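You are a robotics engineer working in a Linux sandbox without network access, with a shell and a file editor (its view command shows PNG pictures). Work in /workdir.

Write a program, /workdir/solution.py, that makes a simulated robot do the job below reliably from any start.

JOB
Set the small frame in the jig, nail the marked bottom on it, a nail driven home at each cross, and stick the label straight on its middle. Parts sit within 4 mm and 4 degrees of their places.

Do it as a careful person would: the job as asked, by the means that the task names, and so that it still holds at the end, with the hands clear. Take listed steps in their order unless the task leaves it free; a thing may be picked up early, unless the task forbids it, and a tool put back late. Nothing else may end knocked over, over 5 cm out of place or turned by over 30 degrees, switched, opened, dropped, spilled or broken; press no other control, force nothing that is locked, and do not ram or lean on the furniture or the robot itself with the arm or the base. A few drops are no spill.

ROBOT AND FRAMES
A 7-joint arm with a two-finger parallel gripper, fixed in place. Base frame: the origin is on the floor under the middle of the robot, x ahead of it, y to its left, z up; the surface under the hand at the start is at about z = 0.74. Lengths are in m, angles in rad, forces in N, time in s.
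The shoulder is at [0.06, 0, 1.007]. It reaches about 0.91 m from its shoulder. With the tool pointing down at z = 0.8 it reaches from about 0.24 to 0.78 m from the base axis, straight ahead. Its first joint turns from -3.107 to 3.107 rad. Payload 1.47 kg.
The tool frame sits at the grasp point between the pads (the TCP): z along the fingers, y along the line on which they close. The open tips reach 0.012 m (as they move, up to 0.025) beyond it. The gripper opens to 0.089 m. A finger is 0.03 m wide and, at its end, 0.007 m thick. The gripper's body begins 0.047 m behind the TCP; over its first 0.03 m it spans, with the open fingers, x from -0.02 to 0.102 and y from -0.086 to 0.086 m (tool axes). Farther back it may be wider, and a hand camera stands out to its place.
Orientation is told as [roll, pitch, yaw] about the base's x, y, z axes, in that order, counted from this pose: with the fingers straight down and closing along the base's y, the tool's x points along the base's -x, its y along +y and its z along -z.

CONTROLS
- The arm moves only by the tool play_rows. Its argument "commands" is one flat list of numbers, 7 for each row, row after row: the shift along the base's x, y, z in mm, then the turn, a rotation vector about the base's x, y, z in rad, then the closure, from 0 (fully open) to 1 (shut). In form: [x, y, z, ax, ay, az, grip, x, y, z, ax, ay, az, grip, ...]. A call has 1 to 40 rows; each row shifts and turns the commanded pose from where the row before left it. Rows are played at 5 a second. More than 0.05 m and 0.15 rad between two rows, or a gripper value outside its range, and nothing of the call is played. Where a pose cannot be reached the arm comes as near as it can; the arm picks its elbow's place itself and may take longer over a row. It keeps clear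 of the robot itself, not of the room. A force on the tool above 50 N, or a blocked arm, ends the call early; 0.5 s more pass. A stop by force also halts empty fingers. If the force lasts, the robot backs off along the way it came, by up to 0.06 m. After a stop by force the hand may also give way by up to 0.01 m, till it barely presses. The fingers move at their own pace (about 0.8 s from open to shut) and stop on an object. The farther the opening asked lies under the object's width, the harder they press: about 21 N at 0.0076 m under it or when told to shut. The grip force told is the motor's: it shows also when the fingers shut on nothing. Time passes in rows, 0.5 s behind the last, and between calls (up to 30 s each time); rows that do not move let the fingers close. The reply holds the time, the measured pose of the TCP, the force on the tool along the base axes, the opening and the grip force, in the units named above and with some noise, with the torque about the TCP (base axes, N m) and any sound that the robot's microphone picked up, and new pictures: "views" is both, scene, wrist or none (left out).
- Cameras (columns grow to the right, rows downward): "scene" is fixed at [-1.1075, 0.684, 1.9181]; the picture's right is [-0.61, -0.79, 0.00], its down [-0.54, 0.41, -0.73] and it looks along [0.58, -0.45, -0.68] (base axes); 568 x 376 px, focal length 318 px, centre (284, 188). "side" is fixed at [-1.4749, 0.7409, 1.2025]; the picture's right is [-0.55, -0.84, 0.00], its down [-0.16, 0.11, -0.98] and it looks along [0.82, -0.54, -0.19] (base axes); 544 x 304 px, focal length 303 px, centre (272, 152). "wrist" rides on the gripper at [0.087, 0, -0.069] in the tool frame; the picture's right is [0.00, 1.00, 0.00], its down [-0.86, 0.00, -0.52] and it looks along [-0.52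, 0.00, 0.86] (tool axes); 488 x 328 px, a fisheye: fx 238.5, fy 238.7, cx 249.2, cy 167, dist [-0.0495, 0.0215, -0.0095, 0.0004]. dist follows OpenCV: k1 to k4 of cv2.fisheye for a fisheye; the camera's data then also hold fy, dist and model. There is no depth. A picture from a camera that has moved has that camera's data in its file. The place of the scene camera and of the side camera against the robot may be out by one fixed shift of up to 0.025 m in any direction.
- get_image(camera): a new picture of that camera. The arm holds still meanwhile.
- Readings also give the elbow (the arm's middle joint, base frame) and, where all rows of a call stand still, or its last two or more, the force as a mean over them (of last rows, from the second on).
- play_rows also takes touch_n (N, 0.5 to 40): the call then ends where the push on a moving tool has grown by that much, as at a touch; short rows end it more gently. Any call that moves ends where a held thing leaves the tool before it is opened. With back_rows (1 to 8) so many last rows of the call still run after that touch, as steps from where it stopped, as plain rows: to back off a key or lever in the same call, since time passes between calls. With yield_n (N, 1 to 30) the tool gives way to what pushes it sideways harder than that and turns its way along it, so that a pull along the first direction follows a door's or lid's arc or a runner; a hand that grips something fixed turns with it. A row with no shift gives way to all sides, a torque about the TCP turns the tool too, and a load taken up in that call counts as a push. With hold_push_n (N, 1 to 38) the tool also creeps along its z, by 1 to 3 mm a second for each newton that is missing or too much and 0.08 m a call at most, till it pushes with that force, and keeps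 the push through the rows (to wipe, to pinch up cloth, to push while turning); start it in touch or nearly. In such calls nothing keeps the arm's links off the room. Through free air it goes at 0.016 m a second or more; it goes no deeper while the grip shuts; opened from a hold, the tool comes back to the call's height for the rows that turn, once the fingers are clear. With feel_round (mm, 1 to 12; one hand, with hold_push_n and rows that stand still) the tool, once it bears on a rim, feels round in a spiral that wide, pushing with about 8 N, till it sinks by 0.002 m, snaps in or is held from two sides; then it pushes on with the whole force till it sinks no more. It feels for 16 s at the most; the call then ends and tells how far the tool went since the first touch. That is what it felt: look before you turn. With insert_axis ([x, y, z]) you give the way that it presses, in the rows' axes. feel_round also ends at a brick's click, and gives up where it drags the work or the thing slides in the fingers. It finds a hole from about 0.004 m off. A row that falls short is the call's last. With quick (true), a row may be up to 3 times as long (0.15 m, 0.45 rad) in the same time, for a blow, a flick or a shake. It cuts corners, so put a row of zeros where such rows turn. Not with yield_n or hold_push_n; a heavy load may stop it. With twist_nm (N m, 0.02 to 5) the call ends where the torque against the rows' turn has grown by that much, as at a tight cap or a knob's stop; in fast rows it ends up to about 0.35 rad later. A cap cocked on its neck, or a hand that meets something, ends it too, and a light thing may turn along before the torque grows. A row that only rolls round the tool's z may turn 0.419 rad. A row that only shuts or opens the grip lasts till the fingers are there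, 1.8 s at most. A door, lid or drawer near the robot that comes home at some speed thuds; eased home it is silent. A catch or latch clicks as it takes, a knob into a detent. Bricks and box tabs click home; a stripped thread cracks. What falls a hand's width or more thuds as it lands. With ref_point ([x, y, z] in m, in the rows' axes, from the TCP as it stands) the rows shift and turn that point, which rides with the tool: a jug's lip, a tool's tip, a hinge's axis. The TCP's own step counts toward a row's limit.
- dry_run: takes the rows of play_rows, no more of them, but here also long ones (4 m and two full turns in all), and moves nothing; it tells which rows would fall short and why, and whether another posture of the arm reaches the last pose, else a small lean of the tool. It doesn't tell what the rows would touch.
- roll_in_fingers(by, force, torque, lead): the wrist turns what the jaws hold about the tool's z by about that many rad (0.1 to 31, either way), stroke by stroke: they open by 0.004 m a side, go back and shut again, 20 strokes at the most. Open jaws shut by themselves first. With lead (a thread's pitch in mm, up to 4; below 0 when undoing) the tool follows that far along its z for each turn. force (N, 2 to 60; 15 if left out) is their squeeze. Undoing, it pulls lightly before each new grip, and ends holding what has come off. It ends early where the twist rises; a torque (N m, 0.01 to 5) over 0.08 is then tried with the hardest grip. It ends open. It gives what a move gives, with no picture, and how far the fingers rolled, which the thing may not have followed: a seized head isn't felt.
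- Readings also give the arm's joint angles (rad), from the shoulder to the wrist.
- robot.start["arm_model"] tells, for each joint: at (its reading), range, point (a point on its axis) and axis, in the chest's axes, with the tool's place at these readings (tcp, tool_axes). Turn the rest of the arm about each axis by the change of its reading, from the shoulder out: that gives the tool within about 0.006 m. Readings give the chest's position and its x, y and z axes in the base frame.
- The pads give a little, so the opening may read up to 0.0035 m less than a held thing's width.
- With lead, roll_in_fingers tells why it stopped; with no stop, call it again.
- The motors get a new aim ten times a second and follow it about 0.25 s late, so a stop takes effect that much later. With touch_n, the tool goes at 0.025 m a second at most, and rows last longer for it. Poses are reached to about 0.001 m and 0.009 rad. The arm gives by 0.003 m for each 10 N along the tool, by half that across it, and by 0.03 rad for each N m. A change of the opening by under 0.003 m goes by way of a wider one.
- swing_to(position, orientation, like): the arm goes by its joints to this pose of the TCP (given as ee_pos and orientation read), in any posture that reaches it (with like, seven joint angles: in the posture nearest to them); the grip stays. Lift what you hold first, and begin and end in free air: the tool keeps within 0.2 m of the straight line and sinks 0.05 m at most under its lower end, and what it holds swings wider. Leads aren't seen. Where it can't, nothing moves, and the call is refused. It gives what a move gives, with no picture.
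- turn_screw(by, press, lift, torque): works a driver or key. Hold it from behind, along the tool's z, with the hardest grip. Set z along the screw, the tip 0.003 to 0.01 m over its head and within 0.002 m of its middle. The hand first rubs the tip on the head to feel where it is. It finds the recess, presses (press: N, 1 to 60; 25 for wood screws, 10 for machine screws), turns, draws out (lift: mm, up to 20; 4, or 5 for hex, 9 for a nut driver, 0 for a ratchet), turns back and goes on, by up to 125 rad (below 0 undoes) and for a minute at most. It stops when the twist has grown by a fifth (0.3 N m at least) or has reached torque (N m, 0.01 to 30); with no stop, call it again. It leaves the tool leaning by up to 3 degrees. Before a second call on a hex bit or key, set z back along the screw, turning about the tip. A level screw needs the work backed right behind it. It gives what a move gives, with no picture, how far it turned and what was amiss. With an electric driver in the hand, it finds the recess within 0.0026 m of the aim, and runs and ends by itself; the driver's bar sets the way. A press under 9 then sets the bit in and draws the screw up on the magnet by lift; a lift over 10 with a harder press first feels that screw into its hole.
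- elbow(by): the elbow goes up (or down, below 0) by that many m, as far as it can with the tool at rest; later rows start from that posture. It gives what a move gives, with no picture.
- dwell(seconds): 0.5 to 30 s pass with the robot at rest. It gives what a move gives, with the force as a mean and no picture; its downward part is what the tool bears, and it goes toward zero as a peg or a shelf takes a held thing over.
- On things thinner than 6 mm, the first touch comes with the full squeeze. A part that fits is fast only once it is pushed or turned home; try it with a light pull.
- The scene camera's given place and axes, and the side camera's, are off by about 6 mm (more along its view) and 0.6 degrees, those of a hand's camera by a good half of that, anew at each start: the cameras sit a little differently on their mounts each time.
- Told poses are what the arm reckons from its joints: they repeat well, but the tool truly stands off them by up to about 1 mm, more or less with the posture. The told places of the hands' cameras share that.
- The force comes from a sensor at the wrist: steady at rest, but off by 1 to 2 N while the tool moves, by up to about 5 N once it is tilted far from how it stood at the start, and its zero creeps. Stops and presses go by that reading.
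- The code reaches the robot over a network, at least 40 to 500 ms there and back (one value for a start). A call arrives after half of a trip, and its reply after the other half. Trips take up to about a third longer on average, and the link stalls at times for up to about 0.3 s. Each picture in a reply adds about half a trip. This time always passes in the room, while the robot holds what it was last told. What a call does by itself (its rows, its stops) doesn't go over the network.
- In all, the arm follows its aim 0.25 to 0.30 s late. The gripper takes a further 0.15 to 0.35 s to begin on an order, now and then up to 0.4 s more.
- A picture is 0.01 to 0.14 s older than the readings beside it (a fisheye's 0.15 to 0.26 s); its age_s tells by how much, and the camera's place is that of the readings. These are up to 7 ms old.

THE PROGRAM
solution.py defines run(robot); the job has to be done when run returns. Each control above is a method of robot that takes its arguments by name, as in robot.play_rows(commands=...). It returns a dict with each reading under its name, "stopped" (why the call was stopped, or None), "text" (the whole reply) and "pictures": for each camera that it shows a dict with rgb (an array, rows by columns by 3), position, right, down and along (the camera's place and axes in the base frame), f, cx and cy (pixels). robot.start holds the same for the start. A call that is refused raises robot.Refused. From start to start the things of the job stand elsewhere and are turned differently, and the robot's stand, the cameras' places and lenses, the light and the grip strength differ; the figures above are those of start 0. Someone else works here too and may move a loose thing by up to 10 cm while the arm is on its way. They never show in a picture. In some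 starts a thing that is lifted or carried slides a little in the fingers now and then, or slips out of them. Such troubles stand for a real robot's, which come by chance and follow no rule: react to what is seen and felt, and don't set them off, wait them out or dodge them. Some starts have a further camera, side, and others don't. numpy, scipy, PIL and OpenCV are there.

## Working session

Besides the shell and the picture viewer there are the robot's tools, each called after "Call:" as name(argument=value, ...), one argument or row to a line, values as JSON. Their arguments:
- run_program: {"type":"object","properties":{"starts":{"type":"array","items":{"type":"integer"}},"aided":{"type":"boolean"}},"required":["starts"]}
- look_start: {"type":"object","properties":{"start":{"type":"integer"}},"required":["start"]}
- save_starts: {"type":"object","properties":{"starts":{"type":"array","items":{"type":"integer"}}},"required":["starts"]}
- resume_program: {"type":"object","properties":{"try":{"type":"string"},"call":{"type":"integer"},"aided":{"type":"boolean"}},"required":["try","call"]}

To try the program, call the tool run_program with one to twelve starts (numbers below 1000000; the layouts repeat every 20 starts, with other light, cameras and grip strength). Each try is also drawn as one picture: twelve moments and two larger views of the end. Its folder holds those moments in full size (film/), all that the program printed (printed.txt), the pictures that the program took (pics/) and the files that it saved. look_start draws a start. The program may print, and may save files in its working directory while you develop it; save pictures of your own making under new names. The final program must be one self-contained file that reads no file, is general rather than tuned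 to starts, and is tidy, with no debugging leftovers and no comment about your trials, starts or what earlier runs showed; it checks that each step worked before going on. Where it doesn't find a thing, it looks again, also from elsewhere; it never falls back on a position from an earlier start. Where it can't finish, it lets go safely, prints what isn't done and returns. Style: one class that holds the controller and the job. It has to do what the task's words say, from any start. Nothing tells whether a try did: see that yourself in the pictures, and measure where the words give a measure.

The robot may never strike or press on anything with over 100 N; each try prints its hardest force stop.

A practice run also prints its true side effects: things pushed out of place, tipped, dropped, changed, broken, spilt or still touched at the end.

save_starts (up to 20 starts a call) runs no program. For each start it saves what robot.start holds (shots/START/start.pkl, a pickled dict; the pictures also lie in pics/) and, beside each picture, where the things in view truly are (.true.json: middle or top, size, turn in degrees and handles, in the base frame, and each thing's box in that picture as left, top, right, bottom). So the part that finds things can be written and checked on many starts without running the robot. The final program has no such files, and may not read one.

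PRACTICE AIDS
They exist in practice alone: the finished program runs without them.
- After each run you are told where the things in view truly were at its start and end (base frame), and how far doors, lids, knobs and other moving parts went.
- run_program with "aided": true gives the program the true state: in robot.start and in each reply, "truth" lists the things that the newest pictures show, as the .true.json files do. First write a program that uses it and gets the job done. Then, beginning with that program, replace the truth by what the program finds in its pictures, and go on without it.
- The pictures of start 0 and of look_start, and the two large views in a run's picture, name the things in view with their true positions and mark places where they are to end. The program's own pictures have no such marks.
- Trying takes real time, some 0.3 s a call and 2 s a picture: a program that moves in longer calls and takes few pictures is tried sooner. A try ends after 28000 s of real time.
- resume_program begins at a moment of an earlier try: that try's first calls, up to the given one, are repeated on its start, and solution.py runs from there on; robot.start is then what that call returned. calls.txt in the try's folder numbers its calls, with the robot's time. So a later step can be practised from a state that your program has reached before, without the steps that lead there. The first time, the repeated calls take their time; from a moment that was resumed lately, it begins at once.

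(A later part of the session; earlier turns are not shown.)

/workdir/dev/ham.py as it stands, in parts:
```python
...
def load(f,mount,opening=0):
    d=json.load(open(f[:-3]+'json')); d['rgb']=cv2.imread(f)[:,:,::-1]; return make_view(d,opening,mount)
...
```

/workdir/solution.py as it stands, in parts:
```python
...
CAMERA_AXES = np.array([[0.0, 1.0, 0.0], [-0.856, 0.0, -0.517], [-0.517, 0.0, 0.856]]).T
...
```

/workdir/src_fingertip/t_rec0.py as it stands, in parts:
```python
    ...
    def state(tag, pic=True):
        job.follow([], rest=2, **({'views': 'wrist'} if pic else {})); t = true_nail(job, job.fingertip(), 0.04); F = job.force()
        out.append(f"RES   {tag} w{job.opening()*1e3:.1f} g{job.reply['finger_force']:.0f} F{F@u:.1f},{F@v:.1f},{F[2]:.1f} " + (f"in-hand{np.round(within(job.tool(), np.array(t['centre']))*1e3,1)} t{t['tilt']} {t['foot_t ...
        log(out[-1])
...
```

```bash
cd /workdir; cat src/e_nails.py
```

```text
    # The nails

    def nail_bottom(self):
        """Stands a nail on each cross and then drives them all, until none is missing."""
        self.find_block()
        holes = list(HOLES)
        for _ in range(4):
            for cross in CROSSES:
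                if cross not in self.nails:
                    self.stand_nail(cross, holes)
            if self.nails and "standing" in self.nails.values():
                self.drive_nails()
            if [self.nails.get(cross) for cross in CROSSES] == ["home"] * len(CROSSES):
                return
        raise Trouble("not every cross has a nail driven home")

    def stand_nail(self, cross, holes):
        """Stands a nail on a cross: one from the block, or one that has fallen."""
        for attempt in range(5):
            grip = self.fetch_stray_nail(everywhere=not holes) if attempt or not holes else None
            if grip is None and not holes:
                return
            grip = grip or self.take_nail(holes)
            if grip is not None and self.start_nail(at(self.bottom, *cross), grip):
                self.nails[cross] = "standing"
                return

    def find_block(self):
        position, axes = self.locate(BLOCK)
        block = (np.r_[position[:2], self.bench + BLOCK.height], turn(UP, heading(axes[:, 0])))
        views = [self.look_at(at(block, z=0.01), 0.19, self.outward(block[0]) + side, 0.1)
                 for side in (1.2, -1.2)]
        self.block = fit(views, BLOCK, block, "xyzw", (3, 2, 1.5))[0]

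    def upright(self):
        """The axes of a standing nail, and of the tool that presses on it."""
        return pointing_down(heading(self.jig[1][:, 0]))

    @staticmethod
    def nail_grip(head):
        """The pose of a held nail's point in the tool's, with its head at this place."""
        axes = turn([0, 1, 0], -NAIL_SLANT)
        return head + NAIL_LENGTH * axes[:, 2], axes

    def holds_nail(self):
        return 0.0022 < self.opening() < 0.0045

    def take_nail(self, holes):
        """Draws a nail from the block, and strikes off emptied holes. Returns the grip, or None."""
        grip = self.nail_grip(np.array([-0.007, 0, FINGERTIP - 0.0127]))
        for _ in range(6):
            self.fingers(0.012)
            position, axes = self.carrying((at(self.block, *holes[0], -HOLE_DEPTH), self.upright()), grip)
            self.travel(position + 0.04 * UP, axes, height=0.125)
            if not self.still_lies(BLOCK, self.block):
                self.find_block()
                continue
            self.settle(position)
            self.fingers(0)
            gripped = self.holds_nail()
            self.shift(0.015 * UP, step=0.005, rest=2)
            if self.holds_nail() or not gripped:
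                holes.pop(0)
                break
        return grip if self.holds_nail() else None

    def start_nail(self, cross, grip):
        """Presses the held nail into the wood and lets go. Tells whether it was held to the end.

        A push to the side lays the shank against a pad, so that the nail slides less easily.
        """
        reach = np.linalg.norm((cross - self.shoulder)[:2])
        swivel = turn(UP, np.clip(8 * (reach - 0.65), 0, 0.45))
        along, away, _ = (swivel @ self.jig[1]).T
        axes = turn(along, -NAIL_LEAN) @ swivel @ self.upright()
        pose = self.carrying((cross + 0.012 * UP, axes), grip)
        self.travel(*pose, height=0.12)
        self.settle(*pose)
        self.unloaded = self.force()
        if not (self.holds_nail() and self.touch(-0.02 * UP)):
            return False
        friction = NAIL_FRICTION * self.reply["finger_force"]
        for _ in range(70):
            position, axes = combine(self.tool(), grip)
            astray = position + axes[:, 2] * (cross - position)[2] / axes[2, 2] - cross
            clear = at(self.tool(), -0.015, 0, FINGERTIP)[2] - cross[2]
            down = self.push()[2]
            if down > START_FORCE or clear < 0.0025 or not self.holds_nail():
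                break
            aside = np.clip(down + 1 - friction, min(NAIL_SHEAR * down, 4), 7)
            aside *= down > 4 and astray @ away < 0.0045
            self.bear((2.5 if down < 6.5 else 1.1) * UP - 0.8 * (aside + self.push() @ away) * away,
                      -0.5 * (astray @ along) * along, **({'views': 'wrist'} if down > 8 and DEBUG else {}))
        self.rest(6)
        log('   release')
        for down in self.push()[2] * np.array([1, 0.6, 0.2]):
            self.bear(0.8 * (down * UP - self.push()), **({'views': 'wrist'} if DEBUG else {}))
        held = self.holds_nail()
        self.fingers(0.012)
        self.shift(0.04 * UP, step=0.01)
        return held

    # The hammer

    def find_hammer(self):
        along, away = (heading(axis) for axis in self.jig[1].T[:2])
        centre = np.r_[self.block[0][:2], self.bench + HAMMER.height]
        for attempt in range(3):
            if attempt:
                self.overview = self.survey()
            for place, _ in candidates(self.overview, HAMMER, centre, 0.3, along, 1 + attempt):
                views = [self.look_at(place, 0.2, away + side, pitch)
                         for side, pitch in ((0, 0.5), (-1.3, -0.3), (-1.3, 0.3))]
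                hammer = search(views, HAMMER, place, 0.03, along, "xyw")
                if hammer is not None:
                    return hammer
        raise Trouble("the hammer was not found")

    def holds_hammer(self):
        return 0.019 < self.opening() < 0.026

    def take_hammer(self):
        """Grips the hammer's head with the peen against the palm. Returns the tool's pose there."""
        for _ in range(3):
            self.fingers(0)
            position, axes = self.find_hammer()
            top = position + HAMMER.boxes[1][5] * UP
            self.fingers(0.045)
            self.travel(top + 0.035 * UP, pointing_down(heading(axes[:, 0])))
            if self.move(top - (PALM - 0.004) * UP, step=0.005, touch_n=3) and self.touch(-0.008 * UP, 2):
                self.aim = self.tool()
                self.fingers(0)
                if self.holds_hammer():
                    return self.tool()
                self.fingers(0.045)
            self.move(top + 0.05 * UP, step=0.02)
        raise Trouble("the hammer could not be gripped")

    def carry_hammer(self, position, axes):
        self.travel(position, axes, height=self.bottom[0][2] + NAIL_LENGTH + 0.056 - self.bench)
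        if not self.holds_hammer():
            raise Trouble("the hammer slipped from the fingers")

    def drive_nails(self):
        """Presses all standing nails home with the hammer's face, and puts the hammer back."""
        stand = self.take_hammer()
        self.shift(0.03 * UP, step=0.01)
        reach = stand[0][2] - self.bench
        wood = self.press_on(self.bottom[0], reach, 20)[-1]
        for cross in [cross for cross, state in self.nails.items() if state == "standing"]:
            heights = self.press_on(at(self.bottom, *cross), reach, DRIVE_FORCE) - wood
            log('RES   heights', np.round(heights[[0, -1]] * 1e3, 1), len(heights))
            if heights[0] > 0.004:
                self.nails[cross] = "home" if heights[-1] < 0.0015 else "standing"
            else:
                del self.nails[cross]
        self.carry_hammer(stand[0] + 0.02 * UP, stand[1])
        self.settle(stand[0] + 0.012 * UP)
        self.touch(-0.016 * UP, 3, 0.002)
        self.fingers(0.045)
        self.shift(0.09 * UP, step=0.02)

    def press_on(self, point, reach, force):
        """Presses on what stands on a point until the hammer sinks no more.

        Returns the tool's heights at which more than half of the force was borne.
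        """
        start = point + (reach + NAIL_LENGTH + 0.003) * UP
        self.carry_hammer(start, self.upright())
        self.unloaded = self.force()
        self.touch(-0.012 * UP, step=0.0006) or self.touch(-0.022 * UP)
        borne, pressed = [], []
        for step in range(90):
            push = self.push()
            free = self.bear(np.r_[-0.4 * push[:2] * (step > 3), min(force - push[2], 7)])
            height = self.tool()[0][2]
            if self.push()[2] > force / 2:
                borne.append(height)
            if self.push()[2] > force - 3 or not free:
                pressed.append(height)
            if len(pressed) > 3 and pressed[-4] - height < 0.00015:
                break
        self.move(np.r_[self.tool()[0][:2], start[2]], self.upright(), step=0.01)
        if not borne:
            raise Trouble("the hammer finds nothing to bear on")
        return np.array(borne)

    # A nail that has fallen

    def height_at(self, point):
        """The height of the uppermost known surface at a point's place."""
        tops = [self.bench]
        for part, pose in ((JIG, self.jig), (BOTTOM, self.bottom), (BLOCK, self.block)):
            x, y, _ = within(pose, point)
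            tops += [pose[0][2] + top for x0, x1, y0, y1, _, top in part.boxes
                     if x0 < x < x1 and y0 < y < y1]
        return max(tops)

    def stray_nails(self, everywhere):
        """Looks over the bottom or all the work. Yields the model and middle of what may be a nail."""
        away = heading(self.jig[1][:, 1])
        between = np.r_[(self.block[0] + self.jig[0])[:2] / 2, self.bench]
        places = (self.bottom[0], between, self.block[0])
        views = [self.look_at(place, 0.23, away, 0.2) for place in places[:3 if everywhere else 1]]
        levels = ((NAIL_ON_PALE, self.bottom[0], 0.12), (NAIL_ON_PALE, self.block[0], 0.07),
                  (NAIL_ON_DARK, between + 0.09 * self.jig[1][:, 0], 0.19),
                  (NAIL_ON_DARK, self.jig[0], 0.17), (NAIL_ON_DARK, at(self.jig, z=STOP_HEIGHT), 0.14))
        for model, centre, reach in levels if everywhere else levels[:1]:
            for nail in candidates(views, model, centre + NAIL_RADIUS * UP, reach, away, 16):
                if (all(abs(self.height_at(at(nail, 0, y)) - centre[2]) < 0.001 for y in (-0.003, 0.003))
                        and all(np.linalg.norm(at(self.bottom, *cross) - nail[0]) > 0.028
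                                for cross, state in self.nails.items() if state == "standing")):
                    yield model, nail[0]

    def fetch_stray_nail(self, everywhere):
        """Finds a lying nail and takes it up point downward. Returns the grip on it, or None."""
        self.fingers(0)
        for model, place in self.stray_nails(everywhere):
            for guess in (1, -1, 1, -1):
                views = [self.look_at(place, 0.18, self.outward(place) + side, 0.2) for side in (-0.8, 0.8)]
                nail = lying_nail(views, model, place)
                log("RES   stray", self.robot.rel(place)[0], nail and self.robot.rel(nail[0])[0])
                if nail is None:
                    break
                place = nail[0]
                grip = self.lift_by_head(place, guess * nail[1][:, 0])
                if grip is not None:
                    return self.regrip_at_edge(grip)
        return None

    def lift_by_head(self, middle, toward_head):
        """Pinches a lying nail's head with the very tips of the fingers. Returns the grip, or None."""
        camera = toward_head * np.sign(toward_head @ level(self.outward(middle)))
        position = middle + 0.005 * toward_head + (FINGERTIP - NAIL_RADIUS) * UP
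        self.fingers(0.009)
        self.travel(position + 0.02 * UP, pointing_down(heading(camera)))
        self.settle(position + 0.005 * UP)
        self.unloaded = self.force()
        self.touch(-0.009 * UP)
        for _ in range(3):
            self.bear((2.5 - self.push()[2]) * UP)
        self.fingers(0)
        grip = relative(self.tool(), (middle, pointing_down(heading(toward_head))))
        if self.holds_nail():
            self.shift(0.005 * UP, step=0.002, rest=3)
        if not self.holds_nail():
            self.fingers(0.009)
            self.shift(0.02 * UP)
            self.fingers(0)
            return None
        return grip

    def regrip_at_edge(self, grip):
        """Lays the nail with its head over the bottom's end, grips it well there and swings it down."""
        along, axes = self.jig[1][:, 0], self.upright()
        edge = at(self.bottom, BOTTOM.boxes[0][1], -0.049)
        head = edge + 0.007 * along + 0.001 * UP
        position, holding = self.carrying((head - NAIL_LENGTH / 2 * along, axes), grip)
        self.travel(position + 0.008 * UP, holding, height=0.11)
        self.settle(position + 0.005 * UP)
        if not self.holds_nail():
            return None
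        self.touch(-0.009 * UP)
        self.fingers(0.009)
        self.shift(0.008 * UP)

        held = np.array([-0.0095, 0, FINGERTIP - 0.012])

        def head_at(point, pitch):
            pitched = axes @ turn([0, 1, 0], pitch)
            return point - pitched @ held, pitched

        self.travel(*head_at(head + 0.025 * UP, 0), height=0.11)
        self.settle(*head_at(head + 0.015 * UP, 0))
        self.settle(*head_at(head, 0), step=0.005)
        self.fingers(0)
        self.shift(0.01 * UP, step=0.005)
        if not self.holds_nail():
            return None
        self.follow([head_at(edge + 0.025 * along + 0.035 * UP, 0.9),
                     head_at(edge + 0.025 * along + 0.015 * UP, 0.9)], step=0.01)
        self.follow([head_at(edge + 0.012 * along + 0.016 * UP, 0.7),
                     head_at(edge + 0.0013 * along + 0.016 * UP, NAIL_SLANT)], step=0.001, rest=2)
        self.shift(0.005 * along + 0.005 * UP)
        return self.nail_grip(held) if self.holds_nail() else None
```

```bash
cd /workdir; cat src/f_label.py src/z_run.py
```

```text
    # The label

    def stick_label(self):
        label = None
        for _ in range(4):
            label = self.find_label(label)
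            side = self.peel_label(label)
            if side is not None:
                self.lay_label(side)
                self.press_label()
                return self.check_label()
        raise Trouble("the label does not come off the feeder")

    def find_label(self, last):
        self.stand_upright(self.outward(self.aim[0]))
        self.fingers(0)
        rough = last or self.spot(self.overview, LABEL, self.jig[0], 0.55)
        position, axes = self.locate(LABEL, rough and rough[0])
        return np.r_[position[:2], self.bench + LABEL.height], turn(UP, heading(axes[:, 0]))

    @staticmethod
    def pinching(label, dip, side, fold=0.0, gap=0.007):
        """The tool's pose with the label's near third between the fingertips.

        The rest of the label is folded up about its far edge by this angle.
        """
        axes = pointing_along(heading(label[1][:, 1]), dip, side)
        crease = at(label, 0, 0.03 - 0.04 * np.cos(fold), 0.04 * np.sin(fold) - 0.0005)
        return crease - (FINGERTIP + gap) * axes[:, 2], axes

    def peel_label(self, label):
        """Bends up the label's free end and pulls steadily. Returns the camera's side, or None."""
        away = label[1][:, 1]
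        side = -1 if np.sin(heading(away) - self.outward(label[0])) > 0 else 1
        self.fingers(0.026)
        position, axes = self.pinching(label, PEEL_DIP, side)
        self.travel(position - 0.03 * away + 0.05 * UP, axes, height=0.18)
        self.unloaded = self.force()
        if not self.still_lies(LABEL, label):
            return None
        position, axes = self.pinching(label, 0.55, side)
        self.move(position - 0.03 * away + 0.04 * UP, axes, step=0.02)
        self.settle(position - 0.03 * away)
        if self.move(position, step=0.005, touch_n=3):
            self.settle(position)
            self.fingers(0)
        if self.holds_label():
            self.follow([self.pinching(label, dip, side) for dip in np.linspace(0.7, PEEL_DIP, 4)],
                        step=0.005, rest=3)
            start, axes = self.tool()
            for _ in range(80):
                if not self.holds_label() or np.linalg.norm(self.tool()[0] - start) > 0.006:
                    break
                missing = 6.8 - self.push() @ axes[:, 2]
                self.shift(-axes[:, 2] * np.clip(missing / 3500, -0.0008, 0.0008), rest=4)
            else:
                self.fingers(0.026)
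        if not self.holds_label():
            self.fingers(0.026)
        self.shift(0.04 * UP - 0.03 * away, step=0.01, rest=2)
        return side if self.holds_label() else None

    def holds_label(self):
        return 0.00015 < self.opening() < 0.001

    def lay_label(self, side):
        """Sets the label's far edge on the bottom, lets the rest down, and draws the fingers off."""
        target = self.bottom
        position, axes = self.pinching(target, PEEL_DIP, side, PEEL_DIP, 0.0088)
        self.travel(position + 0.01 * UP, axes, height=0.185)
        self.settle(position + 0.006 * UP)
        if not self.holds_label():
            raise Trouble("the label fell from the fingers")
        self.follow([self.pinching(target, PEEL_DIP, side, fold, 0.0088) for fold in np.linspace(PEEL_DIP, 0, 6)],
                    step=0.003, rest=3)
        self.fingers(0.01)
        self.shift(-0.025 * axes[:, 2], step=0.002)

    def press_label(self):
        """Presses each part of the label down with the fingertips."""
        self.travel(at(self.bottom, z=FINGERTIP + 0.012), self.upright(), height=0.1)
        self.fingers(0)
        self.unloaded = self.force()
        for x in (0, 0.024, -0.024):
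            for y in (0.02, 0, -0.02):
                above = at(self.bottom, x, y, FINGERTIP + 0.005)
                self.move(above, step=0.01, rest=1)
                self.bear(14 * UP, -0.005 * UP)
                self.rest(2)
                self.move(above, self.upright(), step=0.005)

    def check_label(self):
        across = self.bottom[1][:, 0]
        views = [self.look_down_on(self.bottom[0] + side * across, 0.22) for side in (0.04, -0.04)]
        label, share, _ = fit(views, LABEL, self.bottom)
        offset, axes = relative(self.bottom, label)
        log('RES   label', offset * 1e3, np.degrees(heading(axes[:, 0])), share)
        if share < 0.6 or np.linalg.norm(offset) > 0.004 or abs(heading(axes[:, 0])) > np.radians(4):
            raise Trouble("the label does not sit straight on the middle")

    # The job

    def let_go(self):
        """Sets down what the fingers hold, and takes the hand up."""
        self.aim = self.tool()
        if self.opening() > 0.002 and self.reply["finger_force"] > 10:
            self.touch(-0.2 * UP, 3, 0.004)
        self.fingers(min(self.opening() + 0.02, FULL_OPENING))
        self.shift(0.1 * UP, step=0.02)

    def run(self):
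        steps = [("find the jig", self.find_jig), ("set the frame in the jig", self.set_frame),
                 ("lay the bottom on it", self.lay_bottom), ("nail the bottom on", self.nail_bottom),
                 ("stick the label on", self.stick_label)]
        for done, (_, step) in enumerate(steps):
            try:
                step()
            except (Trouble, self.robot.Refused) as reason:
                self.let_go()
                print(f"Stopped: {reason}. Not done: {', '.join(name for name, _ in steps[done:])}.")
                return
        print("The tray is nailed and labelled.")


def run(robot):
    TrayJob(robot).run()
```

```bash
cd /workdir; cat dev/w.sh; ls runs | tail -14; grep -n "RES" runs/092_start0/log.txt | tail -12; tail -75 runs/092_start0/log.txt | cut -c1-220 | grep -v "press_on<drive" | head -50
```

```text
# w.sh RUNDIR FROM TO [width]: compact lines by call number
grep -v "   fit\|   search" /workdir/runs/$1/log.txt | sed 's/ q\[[^]]*\] stopped in row/ STOP/; s/: the force on the tool changed.*/ touch/; s/the arm was blocked.*measured one/BLOCKED/; s/get_image//; s/<nail_bottom//; s/<fetch_stray_nail//; s/start_nail/sn/; s/press_down<drive_home/pd/; s/drive_home/dh/' | awk -v a=$2 -v b=$3 '($1+0>=a && $1+0<=b)' | cut -c1-${4:-100}
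091_start7
091_start8
092_start0
092_start10
092_start11
092_start12
092_start13
092_start14
092_start15
092_start16
092_start18
092_start19
092_start260
092_start5
253:RES start_nail 34 calls t368 -> True w12.0 g0 (-82.1,-53.5,813.0) t2 [0.8, 0.826] hand[-20.2   1.3  52.8]
301:RES start_nail 37 calls t438 -> True w12.0 g0 (-0.9,54.7,813.0) t2 [0.8, 0.826] hand[-20.9   2.1  52.9]
354:RES start_nail 42 calls t516 -> True w12.0 g0 None
407:RES start_nail 42 calls t593 -> True w12.0 g0 None
461:RES start_nail 43 calls t671 -> True w12.0 g0 None
573:RES   heights [20.   0.8] 43
609:RES   heights [19.9  0.5] 27
658:RES   heights [20.1  0.8] 29
694:RES   heights [20.1  0.8] 28
734:RES   heights [20.   0.6] 27
772:RES   heights [20.1  0.6] 30
776:RES TROUBLE the arm does not reach where it has to go
RES   heights [20.   0.6] 27
671 carry_hammer<press_on t1084 T(80.6,-54.2,880.3) F(0.2,-0.6,-3.2) w22.9 g21 e0.5
672 touch<press_on t1087 T(80.2,-53.8,873.3) F(0.2,-0.6,-2.6) w22.9 g21 e-7.5 q[ 1.17  0.18 -0.22  2.12  0.05  0.85  1.7 ] stopped in row 14: the force on the tool changed by as much as was asked; the commanded pose now 
673 touch<press_on t1089 T(80.2,-53.8,873.3) F(0.2,-0.5,-2.8) w22.9 g21 e0.0
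RES   heights [20.1  0.6] 30
708 carry_hammer<drive_nails t1140 T(211.5,-149.4,810.4) F(0.7,0.2,-0.5) w22.9 g21
709 drive_nails<nail_bottom t1141 T(211.3,-149.1,810.2) F(1.4,-6.9,20.8) w22.9 g21
710 drive_nails<nail_bottom t1142 T(210.9,-150.8,806.5) F(0.0,-0.4,-3.4) w22.9 g21 q[ 0.96  0.03 -0.3   2.54  0.02  0.58  1.43] stopped in row 2: the force on the tool passed its limit at 50 N (the readings are from afte
RES TROUBLE the arm does not reach where it has to go
711  t1143 T(211.3,-149.6,806.9) F(0.0,-0.8,-3.2) w22.9 g21
712  t1144 T(211.3,-149.6,806.9) F(0.1,-0.7,-3.4) w22.9 g20
713  t1146 T(210.8,-149.0,857.2) F(0.2,-0.5,-3.6) w22.9 g21
714 stand_upright<find_label t1147 T(211.9,-149.4,939.8) F(-0.2,-0.5,-3.6) w22.9 g21
715 stand_upright<find_label t1150 T(218.4,-88.4,1038.5) F(0.0,-0.4,-3.7) w22.9 g21 q[ 0.76 -0.1  -0.1   1.94 -0.01  1.3   0.01] 
716 find_label<stick_label t1151 T(218.5,-88.5,1038.8) F(0.0,-0.5,-3.5) w22.9 g21
717 find_label<stick_label t1152 T(218.5,-88.5,1038.8) F(0.0,-0.6,-3.5) w22.9 g21
   fit label (318.8,148.0,817.4) y17.3 t0.0 share 0.93 
   search label (318.8,148.0,817.4) y17.3 t0.0
718 locate<find_label t1155 T(246.8,64.2,927.4) F(0.4,0.1,-3.3) w22.9 g21
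719 locate<find_label get_image  | frame(0.6,-0.5,775.0) y0 t0 | bottom(2.0,-3.3,801.0) y1 t0 | label(320.2,149.5,816.0) y18 t0 | hammer(260.0,161.5,971.0) y82 t34
720 locate<find_label t1158 T(348.0,41.0,927.7) F(0.7,-0.6,-3.3) w22.9 g21
721 locate<find_label get_image  | frame(0.6,-0.5,775.0) y0 t0 | bottom(2.0,-3.3,801.0) y1 t0 | label(320.2,149.5,816.0) y18 t0 | hammer(377.4,134.7,971.0) y72 t34
   fit label (319.4,149.0,816.7) y17.5 t0.0 share 0.95 
   search label (319.4,149.0,816.7) y17.5 t0.0
   fit label (319.3,148.8,816.0) y17.5 t2.4 share 0.94 
722 peel_label<stick_label t1160 T(347.8,41.1,927.8) F(0.3,-0.5,-0.8) w25.6 g0 HEARD thud
723 peel_label<stick_label t1161 T(347.9,41.0,927.7) F(0.2,-0.5,0.4) w25.6 g0
724 peel_label<stick_label t1164 T(334.9,98.3,894.4) F(0.1,-0.4,-0.1) w25.6 g0
725 still_lies<peel_label get_image  | frame(0.6,-0.5,775.0) y0 t0 | bottom(2.0,-3.3,801.0) y1 t0 | label(320.2,149.5,811.0) y18 t0 | hammer(401.5,187.0,774.0) y56 t26
   fit label (320.0,150.0,815.1) y17.5 t0.0 share 0.57 
726 peel_label<stick_label t1166 T(338.8,85.2,872.0) F(0.1,-0.6,0.1) w25.6 g0
727 peel_label<stick_label t1168 T(338.9,85.2,832.1) F(0.2,-0.6,0.3) w25.6 g0
728 peel_label<stick_label t1170 T(337.6,88.3,831.7) F(0.3,-0.3,0.3) w25.6 g0 q[ 0.03  0.6   0.44  1.91  1.82  0.43 -0.88] stopped in row 3: the force on the tool changed by as much as was asked; the commanded pose now l
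729 peel_label<stick_label t1170 T(337.8,88.3,831.9) F(0.3,-0.5,0.4) w25.6 g0
730 peel_label<stick_label t1172 T(337.8,88.3,831.9) F(0.2,-0.5,0.4) w25.6 g0
731 peel_label<stick_label t1174 T(346.5,60.6,872.2) F(0.3,-0.6,0.5) w25.6 g0
```

```bash
cd /workdir; cat runs/092_start19/log.txt | cut -c1-200 | head -90
```

```text
1 stand_upright<find_jig t1 T(264.1,434.1,1066.4) F(0.1,-0.0,0.0) w88.8 g0
2 stand_upright<find_jig t4 T(251.2,407.6,1039.8) F(0.6,-0.1,0.0) w88.8 g0 q[ 1.03 -0.1   0.09  1.94  0.01  1.3  -0.01] 
3 find_jig t6 T(251.2,407.7,1039.8) F(0.4,-0.3,-0.1) w0.0 g23
4 find_jig t7 T(251.2,407.7,1039.8) F(0.5,-0.3,-0.1) w0.0 g22
5 find_jig t9 T(271.8,449.4,1058.6) F(0.4,0.1,0.4) w0.0 g23
6 find_jig get_image  | frame(26.0,537.0,763.0) y-51 t0 | bottom(154.0,677.0,788.0) y-45 t0 | label(607.0,336.0,816.0) y-66 t0 | hammer(436.0,99.0,788.0) y-45 t0
   fit jig (321.8,421.2,759.4) y-44.8 t0.0 share 0.90 
   fit jig (-35.0,537.9,688.2) y-34.9 t0.0 share 0.34 
   search jig (321.8,421.2,759.4) y-44.8 t0.0
7 find_jig t12 T(-0.3,-90.5,955.1) F(-0.2,-0.8,0.6) w0.0 g23
8 find_jig get_image  | frame(-291.5,-126.2,763.0) y-6 t0 | bottom(-299.3,63.4,788.0) y-0 t0 | label(262.5,140.4,816.0) y-21 t0 | hammer(308.0,-148.2,788.0) y-0 t0
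9 find_jig t16 T(63.4,-22.6,971.0) F(0.2,-0.4,-0.5) w0.0 g22
10 find_jig get_image  | frame(-291.5,-126.2,763.0) y-6 t0 | bottom(-299.3,63.4,788.0) y-0 t0 | label(262.5,140.4,816.0) y-21 t0 | hammer(308.0,-148.2,788.0) y-0 t0
11 find_jig t19 T(31.9,-10.9,973.4) F(0.5,0.5,1.0) w0.0 g23
12 find_jig get_image  | frame(-291.5,-126.2,763.0) y-6 t0 | bottom(-299.3,63.4,788.0) y-0 t0 | label(262.5,140.4,816.0) y-21 t0 | hammer(308.0,-148.2,788.0) y-0 t0
13 find_jig t23 T(0.4,14.9,976.4) F(0.7,0.6,-0.1) w0.0 g24
14 find_jig get_image  | frame(-291.5,-126.2,763.0) y-6 t0 | bottom(-299.3,63.4,788.0) y-0 t0 | label(262.5,140.4,816.0) y-21 t0 | hammer(308.0,-148.2,788.0) y-0 t0
15 find_jig t28 T(-32.3,-12.1,973.3) F(0.2,0.1,-0.8) w0.0 g23
16 find_jig get_image  | frame(-291.5,-126.2,763.0) y-6 t0 | bottom(-299.3,63.4,788.0) y-0 t0 | label(262.5,140.4,816.0) y-21 t0 | hammer(308.0,-148.2,788.0) y-0 t0
17 find_jig t32 T(-62.2,-24.1,971.9) F(0.4,0.5,0.7) w0.0 g23
18 find_jig get_image  | frame(-291.5,-126.2,763.0) y-6 t0 | bottom(-299.3,63.4,788.0) y-0 t0 | label(262.5,140.4,816.0) y-21 t0 | hammer(308.0,-148.2,788.0) y-0 t0
19 survey<find_jig t35 T(289.2,1.1,1064.9) F(0.4,-0.2,0.5) w0.0 g23
20 survey<find_jig get_image  | frame(-291.5,-126.2,763.0) y-6 t0 | bottom(-299.3,63.4,788.0) y-0 t0 | label(262.5,140.4,816.0) y-21 t0 | hammer(308.0,-148.2,788.0) y-0 t0
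21 survey<find_jig t38 T(0.2,-32.7,1066.7) F(-0.1,0.1,0.2) w0.0 g22
22 survey<find_jig get_image  | frame(-291.5,-126.2,763.0) y-6 t0 | bottom(-299.3,63.4,788.0) y-0 t0 | label(262.5,140.4,816.0) y-21 t0 | hammer(308.0,-148.2,788.0) y-0 t0
23 survey<find_jig t42 T(-243.4,-99.0,1060.8) F(-0.3,0.5,1.1) w0.0 g23
24 survey<find_jig get_image  | frame(-291.5,-126.2,763.0) y-6 t0 | bottom(-299.3,63.4,788.0) y-0 t0 | label(262.5,140.4,816.0) y-21 t0
   fit jig (0.5,2.3,751.4) y-0.2 t0.0 share 0.87 [ 1.5856 -3.2482  5.7577  5.209  -2.1054  4.2351]
   fit frame (-291.5,-130.0,784.4) y-6.3 t0.0 share 0.92 
   fit frame (236.6,50.8,786.0) y-85.1 t0.0 share 0.25 
   fit frame (226.9,-103.7,776.2) y78.1 t0.0 share 0.21 
   search frame (-291.5,-130.0,784.4) y-6.3 t0.0
25 locate<set_frame t47 T(-293.3,-201.3,927.1) F(0.2,0.7,0.8) w0.0 g23
26 locate<set_frame get_image  | frame(-291.4,-129.7,763.0) y-6 t0 | bottom(-300.0,59.8,788.0) y0 t0 | label(261.4,139.2,816.0) y-21 t0
27 locate<set_frame t50 T(-220.7,-119.1,927.8) F(0.5,0.5,0.7) w0.0 g22
28 locate<set_frame get_image  | frame(-291.4,-129.7,763.0) y-6 t0 | bottom(-300.0,59.8,788.0) y0 t0 | label(261.4,139.2,816.0) y-21 t0
   fit frame (-290.9,-130.0,785.1) y-6.3 t0.0 share 0.94 
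   search frame (-290.9,-130.0,785.1) y-6.3 t0.0
   fit frame (-291.0,-130.0,785.1) y-6.3 t0.2 share 0.94 
29 take_frame<set_frame t52 T(-220.7,-119.2,927.8) F(0.4,0.2,0.5) w39.9 g0
30 take_frame<set_frame t53 T(-220.7,-119.2,927.8) F(0.3,0.3,0.4) w39.9 g0
31 take_frame<set_frame t59 T(-296.2,-184.0,834.7) F(0.3,0.5,-0.2) w39.9 g0
32 still_lies<take_frame get_image  | frame(-291.4,-129.7,763.0) y-6 t0 | bottom(-300.0,59.8,788.0) y0 t0 | label(261.4,139.2,816.0) y-21 t0
   fit frame (-291.5,-130.1,785.1) y-6.3 t0.2 share 0.86 
33 take_frame<set_frame t63 T(-296.2,-184.6,785.5) F(0.6,0.3,0.2) w39.9 g0
34 take_frame<set_frame t64 T(-296.3,-184.7,785.6) F(0.4,0.1,0.1) w12.0 g28
35 take_frame<set_frame t65 T(-296.3,-184.5,785.6) F(0.3,0.2,0.3) w12.0 g28
36 take_frame<set_frame t67 T(-296.1,-184.1,861.3) F(0.6,0.5,-1.7) w12.0 g28
37 take_frame<set_frame t69 T(-140.0,-118.9,865.2) F(2.2,2.9,-0.5) w0.0 g22 q[ 1.    0.06  0.38  2.29 -0.03  0.79  2.25] stopped in row 9: the held thing left the tool; the commanded pose is now the m
38 set_frame t71 T(-143.1,-120.9,865.4) F(0.4,0.3,-0.5) w30.0 g0
39 set_frame t72 T(-143.1,-120.9,865.4) F(0.3,0.2,-0.4) w30.0 g0
40 set_frame t73 T(-142.9,-121.5,935.3) F(0.3,0.6,-0.1) w30.0 g0
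41 set_frame t74 T(-143.1,-121.3,935.2) F(0.1,0.6,-0.1) w0.0 g23
42 set_frame t76 T(-143.1,-121.3,935.2) F(0.0,0.6,-0.0) w0.0 g22
43 locate<set_frame t81 T(-293.2,-201.3,927.7) F(-0.2,0.5,0.4) w0.0 g23
44 locate<set_frame get_image  | frame(-208.7,-144.5,769.0) y-6 t6 | bottom(-300.0,59.8,788.0) y0 t0 | label(261.4,139.2,816.0) y-21 t0
45 locate<set_frame t84 T(-220.6,-119.2,927.0) F(0.5,0.4,0.6) w0.0 g23
46 locate<set_frame get_image  | frame(-208.7,-144.5,769.0) y-6 t6 | bottom(-300.0,59.8,788.0) y0 t0 | label(261.4,139.2,816.0) y-21 t0
   search frame None
47 survey<locate t88 T(288.9,0.8,1055.9) F(0.3,0.1,0.1) w0.0 g23
48 survey<locate get_image  | frame(-208.7,-144.5,769.0) y-6 t6 | bottom(-300.0,59.8,788.0) y0 t0 | label(261.4,139.2,816.0) y-21 t0 | hammer(308.2,-149.2,788.0) y0 t0
49 survey<locate t91 T(0.7,-32.8,1058.7) F(-0.1,0.2,0.2) w0.0 g22
50 survey<locate get_image  | frame(-208.7,-144.5,769.0) y-6 t6 | bottom(-300.0,59.8,788.0) y0 t0 | label(261.4,139.2,816.0) y-21 t0 | hammer(308.2,-149.2,788.0) y0 t0
51 survey<locate t94 T(-242.8,-99.7,1053.4) F(-0.3,0.2,1.1) w0.0 g23
52 survey<locate get_image  | frame(-208.7,-144.5,769.0) y-6 t6 | bottom(-300.0,59.8,788.0) y0 t0 | label(261.4,139.2,816.0) y-21 t0
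   fit frame (-211.4,-148.4,783.3) y-6.0 t0.0 share 0.55 
   fit frame (236.0,51.7,785.8) y-84.5 t0.0 share 0.23 
   fit frame (225.6,-102.3,775.9) y77.6 t0.0 share 0.21 
   fit frame (280.8,-105.4,774.4) y-55.9 t0.0 share 0.23 
   search frame (-211.4,-148.4,783.3) y-6.0 t0.0
53 locate<set_frame t99 T(-227.1,-212.3,930.4) F(0.2,0.1,0.3) w0.0 g23
54 locate<set_frame get_image  | frame(-208.7,-144.5,769.0) y-6 t6 | bottom(-300.0,59.8,788.0) y0 t0 | label(261.4,139.2,816.0) y-21 t0
55 locate<set_frame t101 T(-147.0,-134.5,930.4) F(0.7,0.2,0.3) w0.0 g23
56 locate<set_frame get_image  | frame(-208.7,-144.5,769.0) y-6 t6 | bottom(-300.0,59.8,788.0) y0 t0 | label(261.4,139.2,816.0) y-21 t0 | hammer(308.2,-149.2,788.0) y0 t0
   fit frame (-208.6,-144.7,790.1) y-5.7 t0.0 share 0.44 
   search frame None
57 survey<locate t106 T(288.8,0.3,1056.4) F(0.3,0.0,0.2) w0.0 g22
58 survey<locate get_image  | frame(-208.7,-144.5,769.0) y-6 t6 | bottom(-300.0,59.8,788.0) y0 t0 | label(261.4,139.2,816.0) y-21 t0 | hammer(308.2,-149.2,788.0) y0 t0
59 survey<locate t109 T(0.6,-32.6,1057.8) F(0.1,-0.2,0.4) w0.0 g22
60 survey<locate get_image  | frame(-208.7,-144.5,769.0) y-6 t6 | bottom(-300.0,59.8,788.0) y0 t0 | label(261.4,139.2,816.0) y-21 t0 | hammer(308.2,-149.2,788.0) y0 t0
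61 survey<locate t112 T(-242.6,-100.9,1053.7) F(0.1,-0.1,0.9) w0.0 g23
62 survey<locate get_image  | frame(-208.7,-144.5,769.0) y-6 t6 | bottom(-300.0,59.8,788.0) y0 t0 | label(261.4,139.2,816.0) y-21 t0
   fit frame (-211.3,-148.6,782.6) y-6.1 t0.0 share 0.53 
   fit frame (236.6,50.7,787.3) y-86.1 t0.0 share 0.25 
   fit frame (226.6,-103.8,774.5) y78.5 t0.0 share 0.22 
   search frame (-211.3,-148.6,782.6) y-6.1 t0.0
63 locate<set_frame t116 T(-227.0,-212.3,929.9) F(0.2,0.2,0.5) w0.0 g23
64 locate<set_frame get_image  | frame(-208.7,-144.5,769.0) y-6 t6 | bottom(-300.0,59.8,788.0) y0 t0 | label(261.4,139.2,816.0) y-21 t0
65 locate<set_frame t119 T(-147.5,-135.1,931.3) F(0.6,0.6,0.5) w0.0 g23
66 locate<set_frame get_image  | frame(-208.7,-144.5,769.0) y-6 t6 | bottom(-300.0,59.8,788.0) y0 t0 | label(261.4,139.2,816.0) y-21 t0 | hammer(308.2,-149.2,788.0) y0 t0
```

```bash
cd /workdir; ls runs/092_start0 runs/092_start0/pics | tail -32; grep -n "take_hammer\|drive_nails" runs/092_start0/log.txt | cut -c1-150 | head -20; grep -n "^70[0-9] " runs/092_start0/log.txt | cut -c1-150
```

```text
439_wrist.json
439_wrist.png
440_wrist.json
440_wrist.png
441_wrist.json
441_wrist.png
442_wrist.json
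442_wrist.png
443_wrist.json
443_wrist.png
444_wrist.json
444_wrist.png
446_wrist.json
446_wrist.png
447_wrist.json
447_wrist.png
448_wrist.json
448_wrist.png
453_wrist.json
453_wrist.png
457_wrist.json
457_wrist.png
459_wrist.json
459_wrist.png
461_wrist.json
461_wrist.png
778_wrist.json
778_wrist.png
780_wrist.json
780_wrist.png
784_wrist.json
784_wrist.png
462:405 take_hammer<drive_nails t672 T(84.5,-53.6,870.5) F(0.2,-0.3,0.2) w0.0 g17
463:406 take_hammer<drive_nails t674 T(84.5,-53.6,870.5) F(0.1,-0.3,0.2) w0.0 g17
464:407 find_hammer<take_hammer t678 T(217.3,-236.5,887.4) F(0.2,-0.3,0.4) w0.0 g17
465:408 find_hammer<take_hammer get_image  | frame(0.6,0.9,775.0) y0 t0 | bottom(1.3,0.2,801.0) y1 t0 | nail(-0.8,-52.8,812.0) y0 t2 | nail(82.6,56.1,
466:409 find_hammer<take_hammer t682 T(229.3,-149.2,917.6) F(-0.1,-0.2,0.4) w0.0 g17
467:410 find_hammer<take_hammer get_image  | frame(0.6,0.9,775.0) y0 t0 | bottom(1.3,0.2,801.0) y1 t0 | label(320.2,149.5,816.0) y18 t0 | hammer(308.9
468:411 find_hammer<take_hammer t685 T(156.6,-169.4,902.0) F(0.4,-0.3,0.3) w0.0 g17
469:412 find_hammer<take_hammer get_image  | frame(0.6,0.9,775.0) y0 t0 | bottom(1.3,0.2,801.0) y1 t0 | nail(-0.8,-52.8,812.0) y0 t2 | nail(82.6,56.1,
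472:413 take_hammer<drive_nails t687 T(156.7,-169.5,902.0) F(0.3,-0.3,0.4) w44.7 g0
473:414 take_hammer<drive_nails t688 T(156.7,-169.5,902.0) F(0.3,-0.3,0.4) w44.7 g0
474:415 take_hammer<drive_nails t691 T(211.3,-151.0,870.5) F(0.1,-0.1,0.1) w44.7 g0
475:416 take_hammer<drive_nails t695 T(211.1,-150.3,791.6) F(0.1,-0.4,0.4) w44.7 g0
476:417 touch<take_hammer t697 T(211.0,-149.9,788.6) F(0.4,-0.1,0.6) w44.7 g0 q[ 1.29  0.1  -0.61  2.54  0.12  0.52  1.36] stopped in row 7: the force
477:418 touch<take_hammer t698 T(211.0,-150.2,788.6) F(0.2,-0.3,0.5) w44.7 g0
478:419 take_hammer<drive_nails t700 T(211.0,-150.1,788.7) F(0.2,-0.2,0.7) w22.9 g21
479:420 take_hammer<drive_nails t701 T(211.1,-150.1,788.7) F(0.2,-0.2,0.8) w22.9 g21
480:421 drive_nails<nail_bottom t702 T(210.8,-150.5,818.5) F(0.1,-0.1,-3.2) w22.9 g21
486:427 press_on<drive_nails t718 T(-0.6,1.1,852.5) F(0.0,1.5,3.1) w22.9 g21 e0.0 n(-0.8,-52.8,812.0)t2z0.799 n(0.6,54.7,813.0)t2z0.8
487:428 press_on<drive_nails t720 T(-0.3,1.0,852.5) F(0.1,1.9,9.7) w22.9 g21 e4.6 n(-0.1,-53.5,812.0)t2z0.799 n(0.6,54.7,813.0)t2z0.8
488:429 press_on<drive_nails t721 T(-0.3,1.2,852.3) F(0.0,1.0,15.6) w22.9 g21 e8.9 n(-0.1,-53.5,812.0)t2z0.799 n(0.6,54.7,813.0)t2z0.8
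764:700 press_on<drive_nails t1126 T(79.7,-54.3,853.6) F(-0.7,1.7,42.2) w22.9 g20 e31.0
765:701 press_on<drive_nails t1128 T(79.6,-54.3,853.2) F(0.5,2.1,41.6) w22.9 g21 e30.8
766:702 press_on<drive_nails t1129 T(79.6,-54.2,853.1) F(-0.4,0.9,43.7) w22.9 g22 e31.4
767:703 press_on<drive_nails t1130 T(79.9,-54.4,852.9) F(-0.3,0.9,43.7) w22.9 g21 e32.3
768:704 press_on<drive_nails t1132 T(79.8,-54.1,852.9) F(1.0,-0.4,44.5) w22.9 g21 e32.1
769:705 press_on<drive_nails t1133 T(79.8,-53.9,852.9) F(0.2,-0.8,44.5) w22.9 g21 e32.0
770:706 press_on<drive_nails t1135 T(79.9,-54.0,852.9) F(-0.2,-0.3,42.9) w22.9 g21 e31.6
771:707 press_on<drive_nails t1137 T(80.1,-53.4,880.7) F(0.1,-0.5,-3.5) w22.9 g21 e59.0
773:708 carry_hammer<drive_nails t1140 T(211.5,-149.4,810.4) F(0.7,0.2,-0.5) w22.9 g21
774:709 drive_nails<nail_bottom t1141 T(211.3,-149.1,810.2) F(1.4,-6.9,20.8) w22.9 g21
```

```bash
cd /workdir; ls runs/092_start0/film; grep -i "hammer\|side eff" runs/092_start0/*.txt | grep -v "log.txt\|calls.txt" | head; python3 - <<'E'
from PIL import Image
a=[Image.open(f'/workdir/runs/092_start0/pics/{n}_wrist.png') for n in (778,780)]
im=Image.new('RGB',(976,328)); im.paste(a[0],(0,0)); im.paste(a[1],(488,0)); im.save('/tmp/a.png')
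E
ls runs/092_start0/pics/*.true.json 2>/dev/null | tail -3; ls runs/092_start0
```

```text
00_0s.png
01_44s.png
02_92s.png
03_131s.png
04_189s.png
05_268s.png
06_416s.png
07_570s.png
08_701s.png
09_819s.png
10_1010s.png
11_1174s.png
calls.txt
film
film.png
log.txt
pics
printed.txt
solution.py
state.pkl
```

View /tmp/a.png

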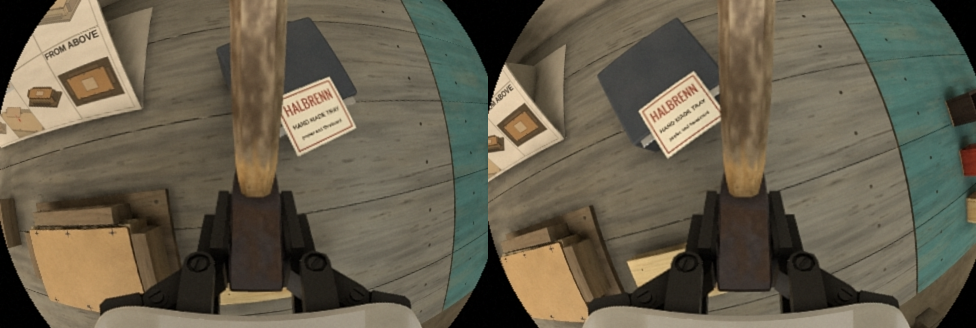

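```bash
cd /workdir; cat > /tmp/h.py <<'E'
import json,pickle,numpy as np,sys
sys.path.insert(0,'/workdir/runs/092_start0')
import solution as S
s=pickle.load(open('/workdir/runs/092_start0/state.pkl','rb')); jig=s['jig']
for n,T,H in ((778,(246.8,64.2,927.4),(260.0,161.5,971.0)),(780,(348.0,41.0,927.7),(377.4,134.7,971.0))):
    j=json.load(open(f'/workdir/runs/092_start0/pics/{n}_wrist.json'))
    R=np.array([j[k] for k in ('right','down','along')]).T@S.CAMERA_AXES.T
    d=jig[1]@(np.array(H)-T); print(d@R, np.degrees(np.arccos(-R[2,2])))
E
python3 /tmp/h.py; python3 - <<'E'
from PIL import Image
import glob
fs=['/workdir/runs/092_start19/pics/'+f for f in ('056_wrist.png','054_wrist.png')]
import os
print(sorted(os.listdir('/workdir/runs/092_start19/pics'))[-24:])
E
```

```text
[105.9618  -0.1677  17.7126] 33.4382585966512
[105.8246  -0.3999  17.8736] 33.37908007530701
['056_wrist.json', '056_wrist.png', '058_wrist.json', '058_wrist.png', '061_wrist.json', '061_wrist.png', '063_wrist.json', '063_wrist.png', '066_wrist.json', '066_wrist.png', '068_wrist.json', '068_wrist.png', '071_wrist.json', '071_wrist.png', '073_wrist.json', '073_wrist.png', '076_wrist.json', '076_wrist.png', '078_wrist.json', '078_wrist.png', '081_wrist.json', '081_wrist.png', '083_wrist.json', '083_wrist.png']
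```

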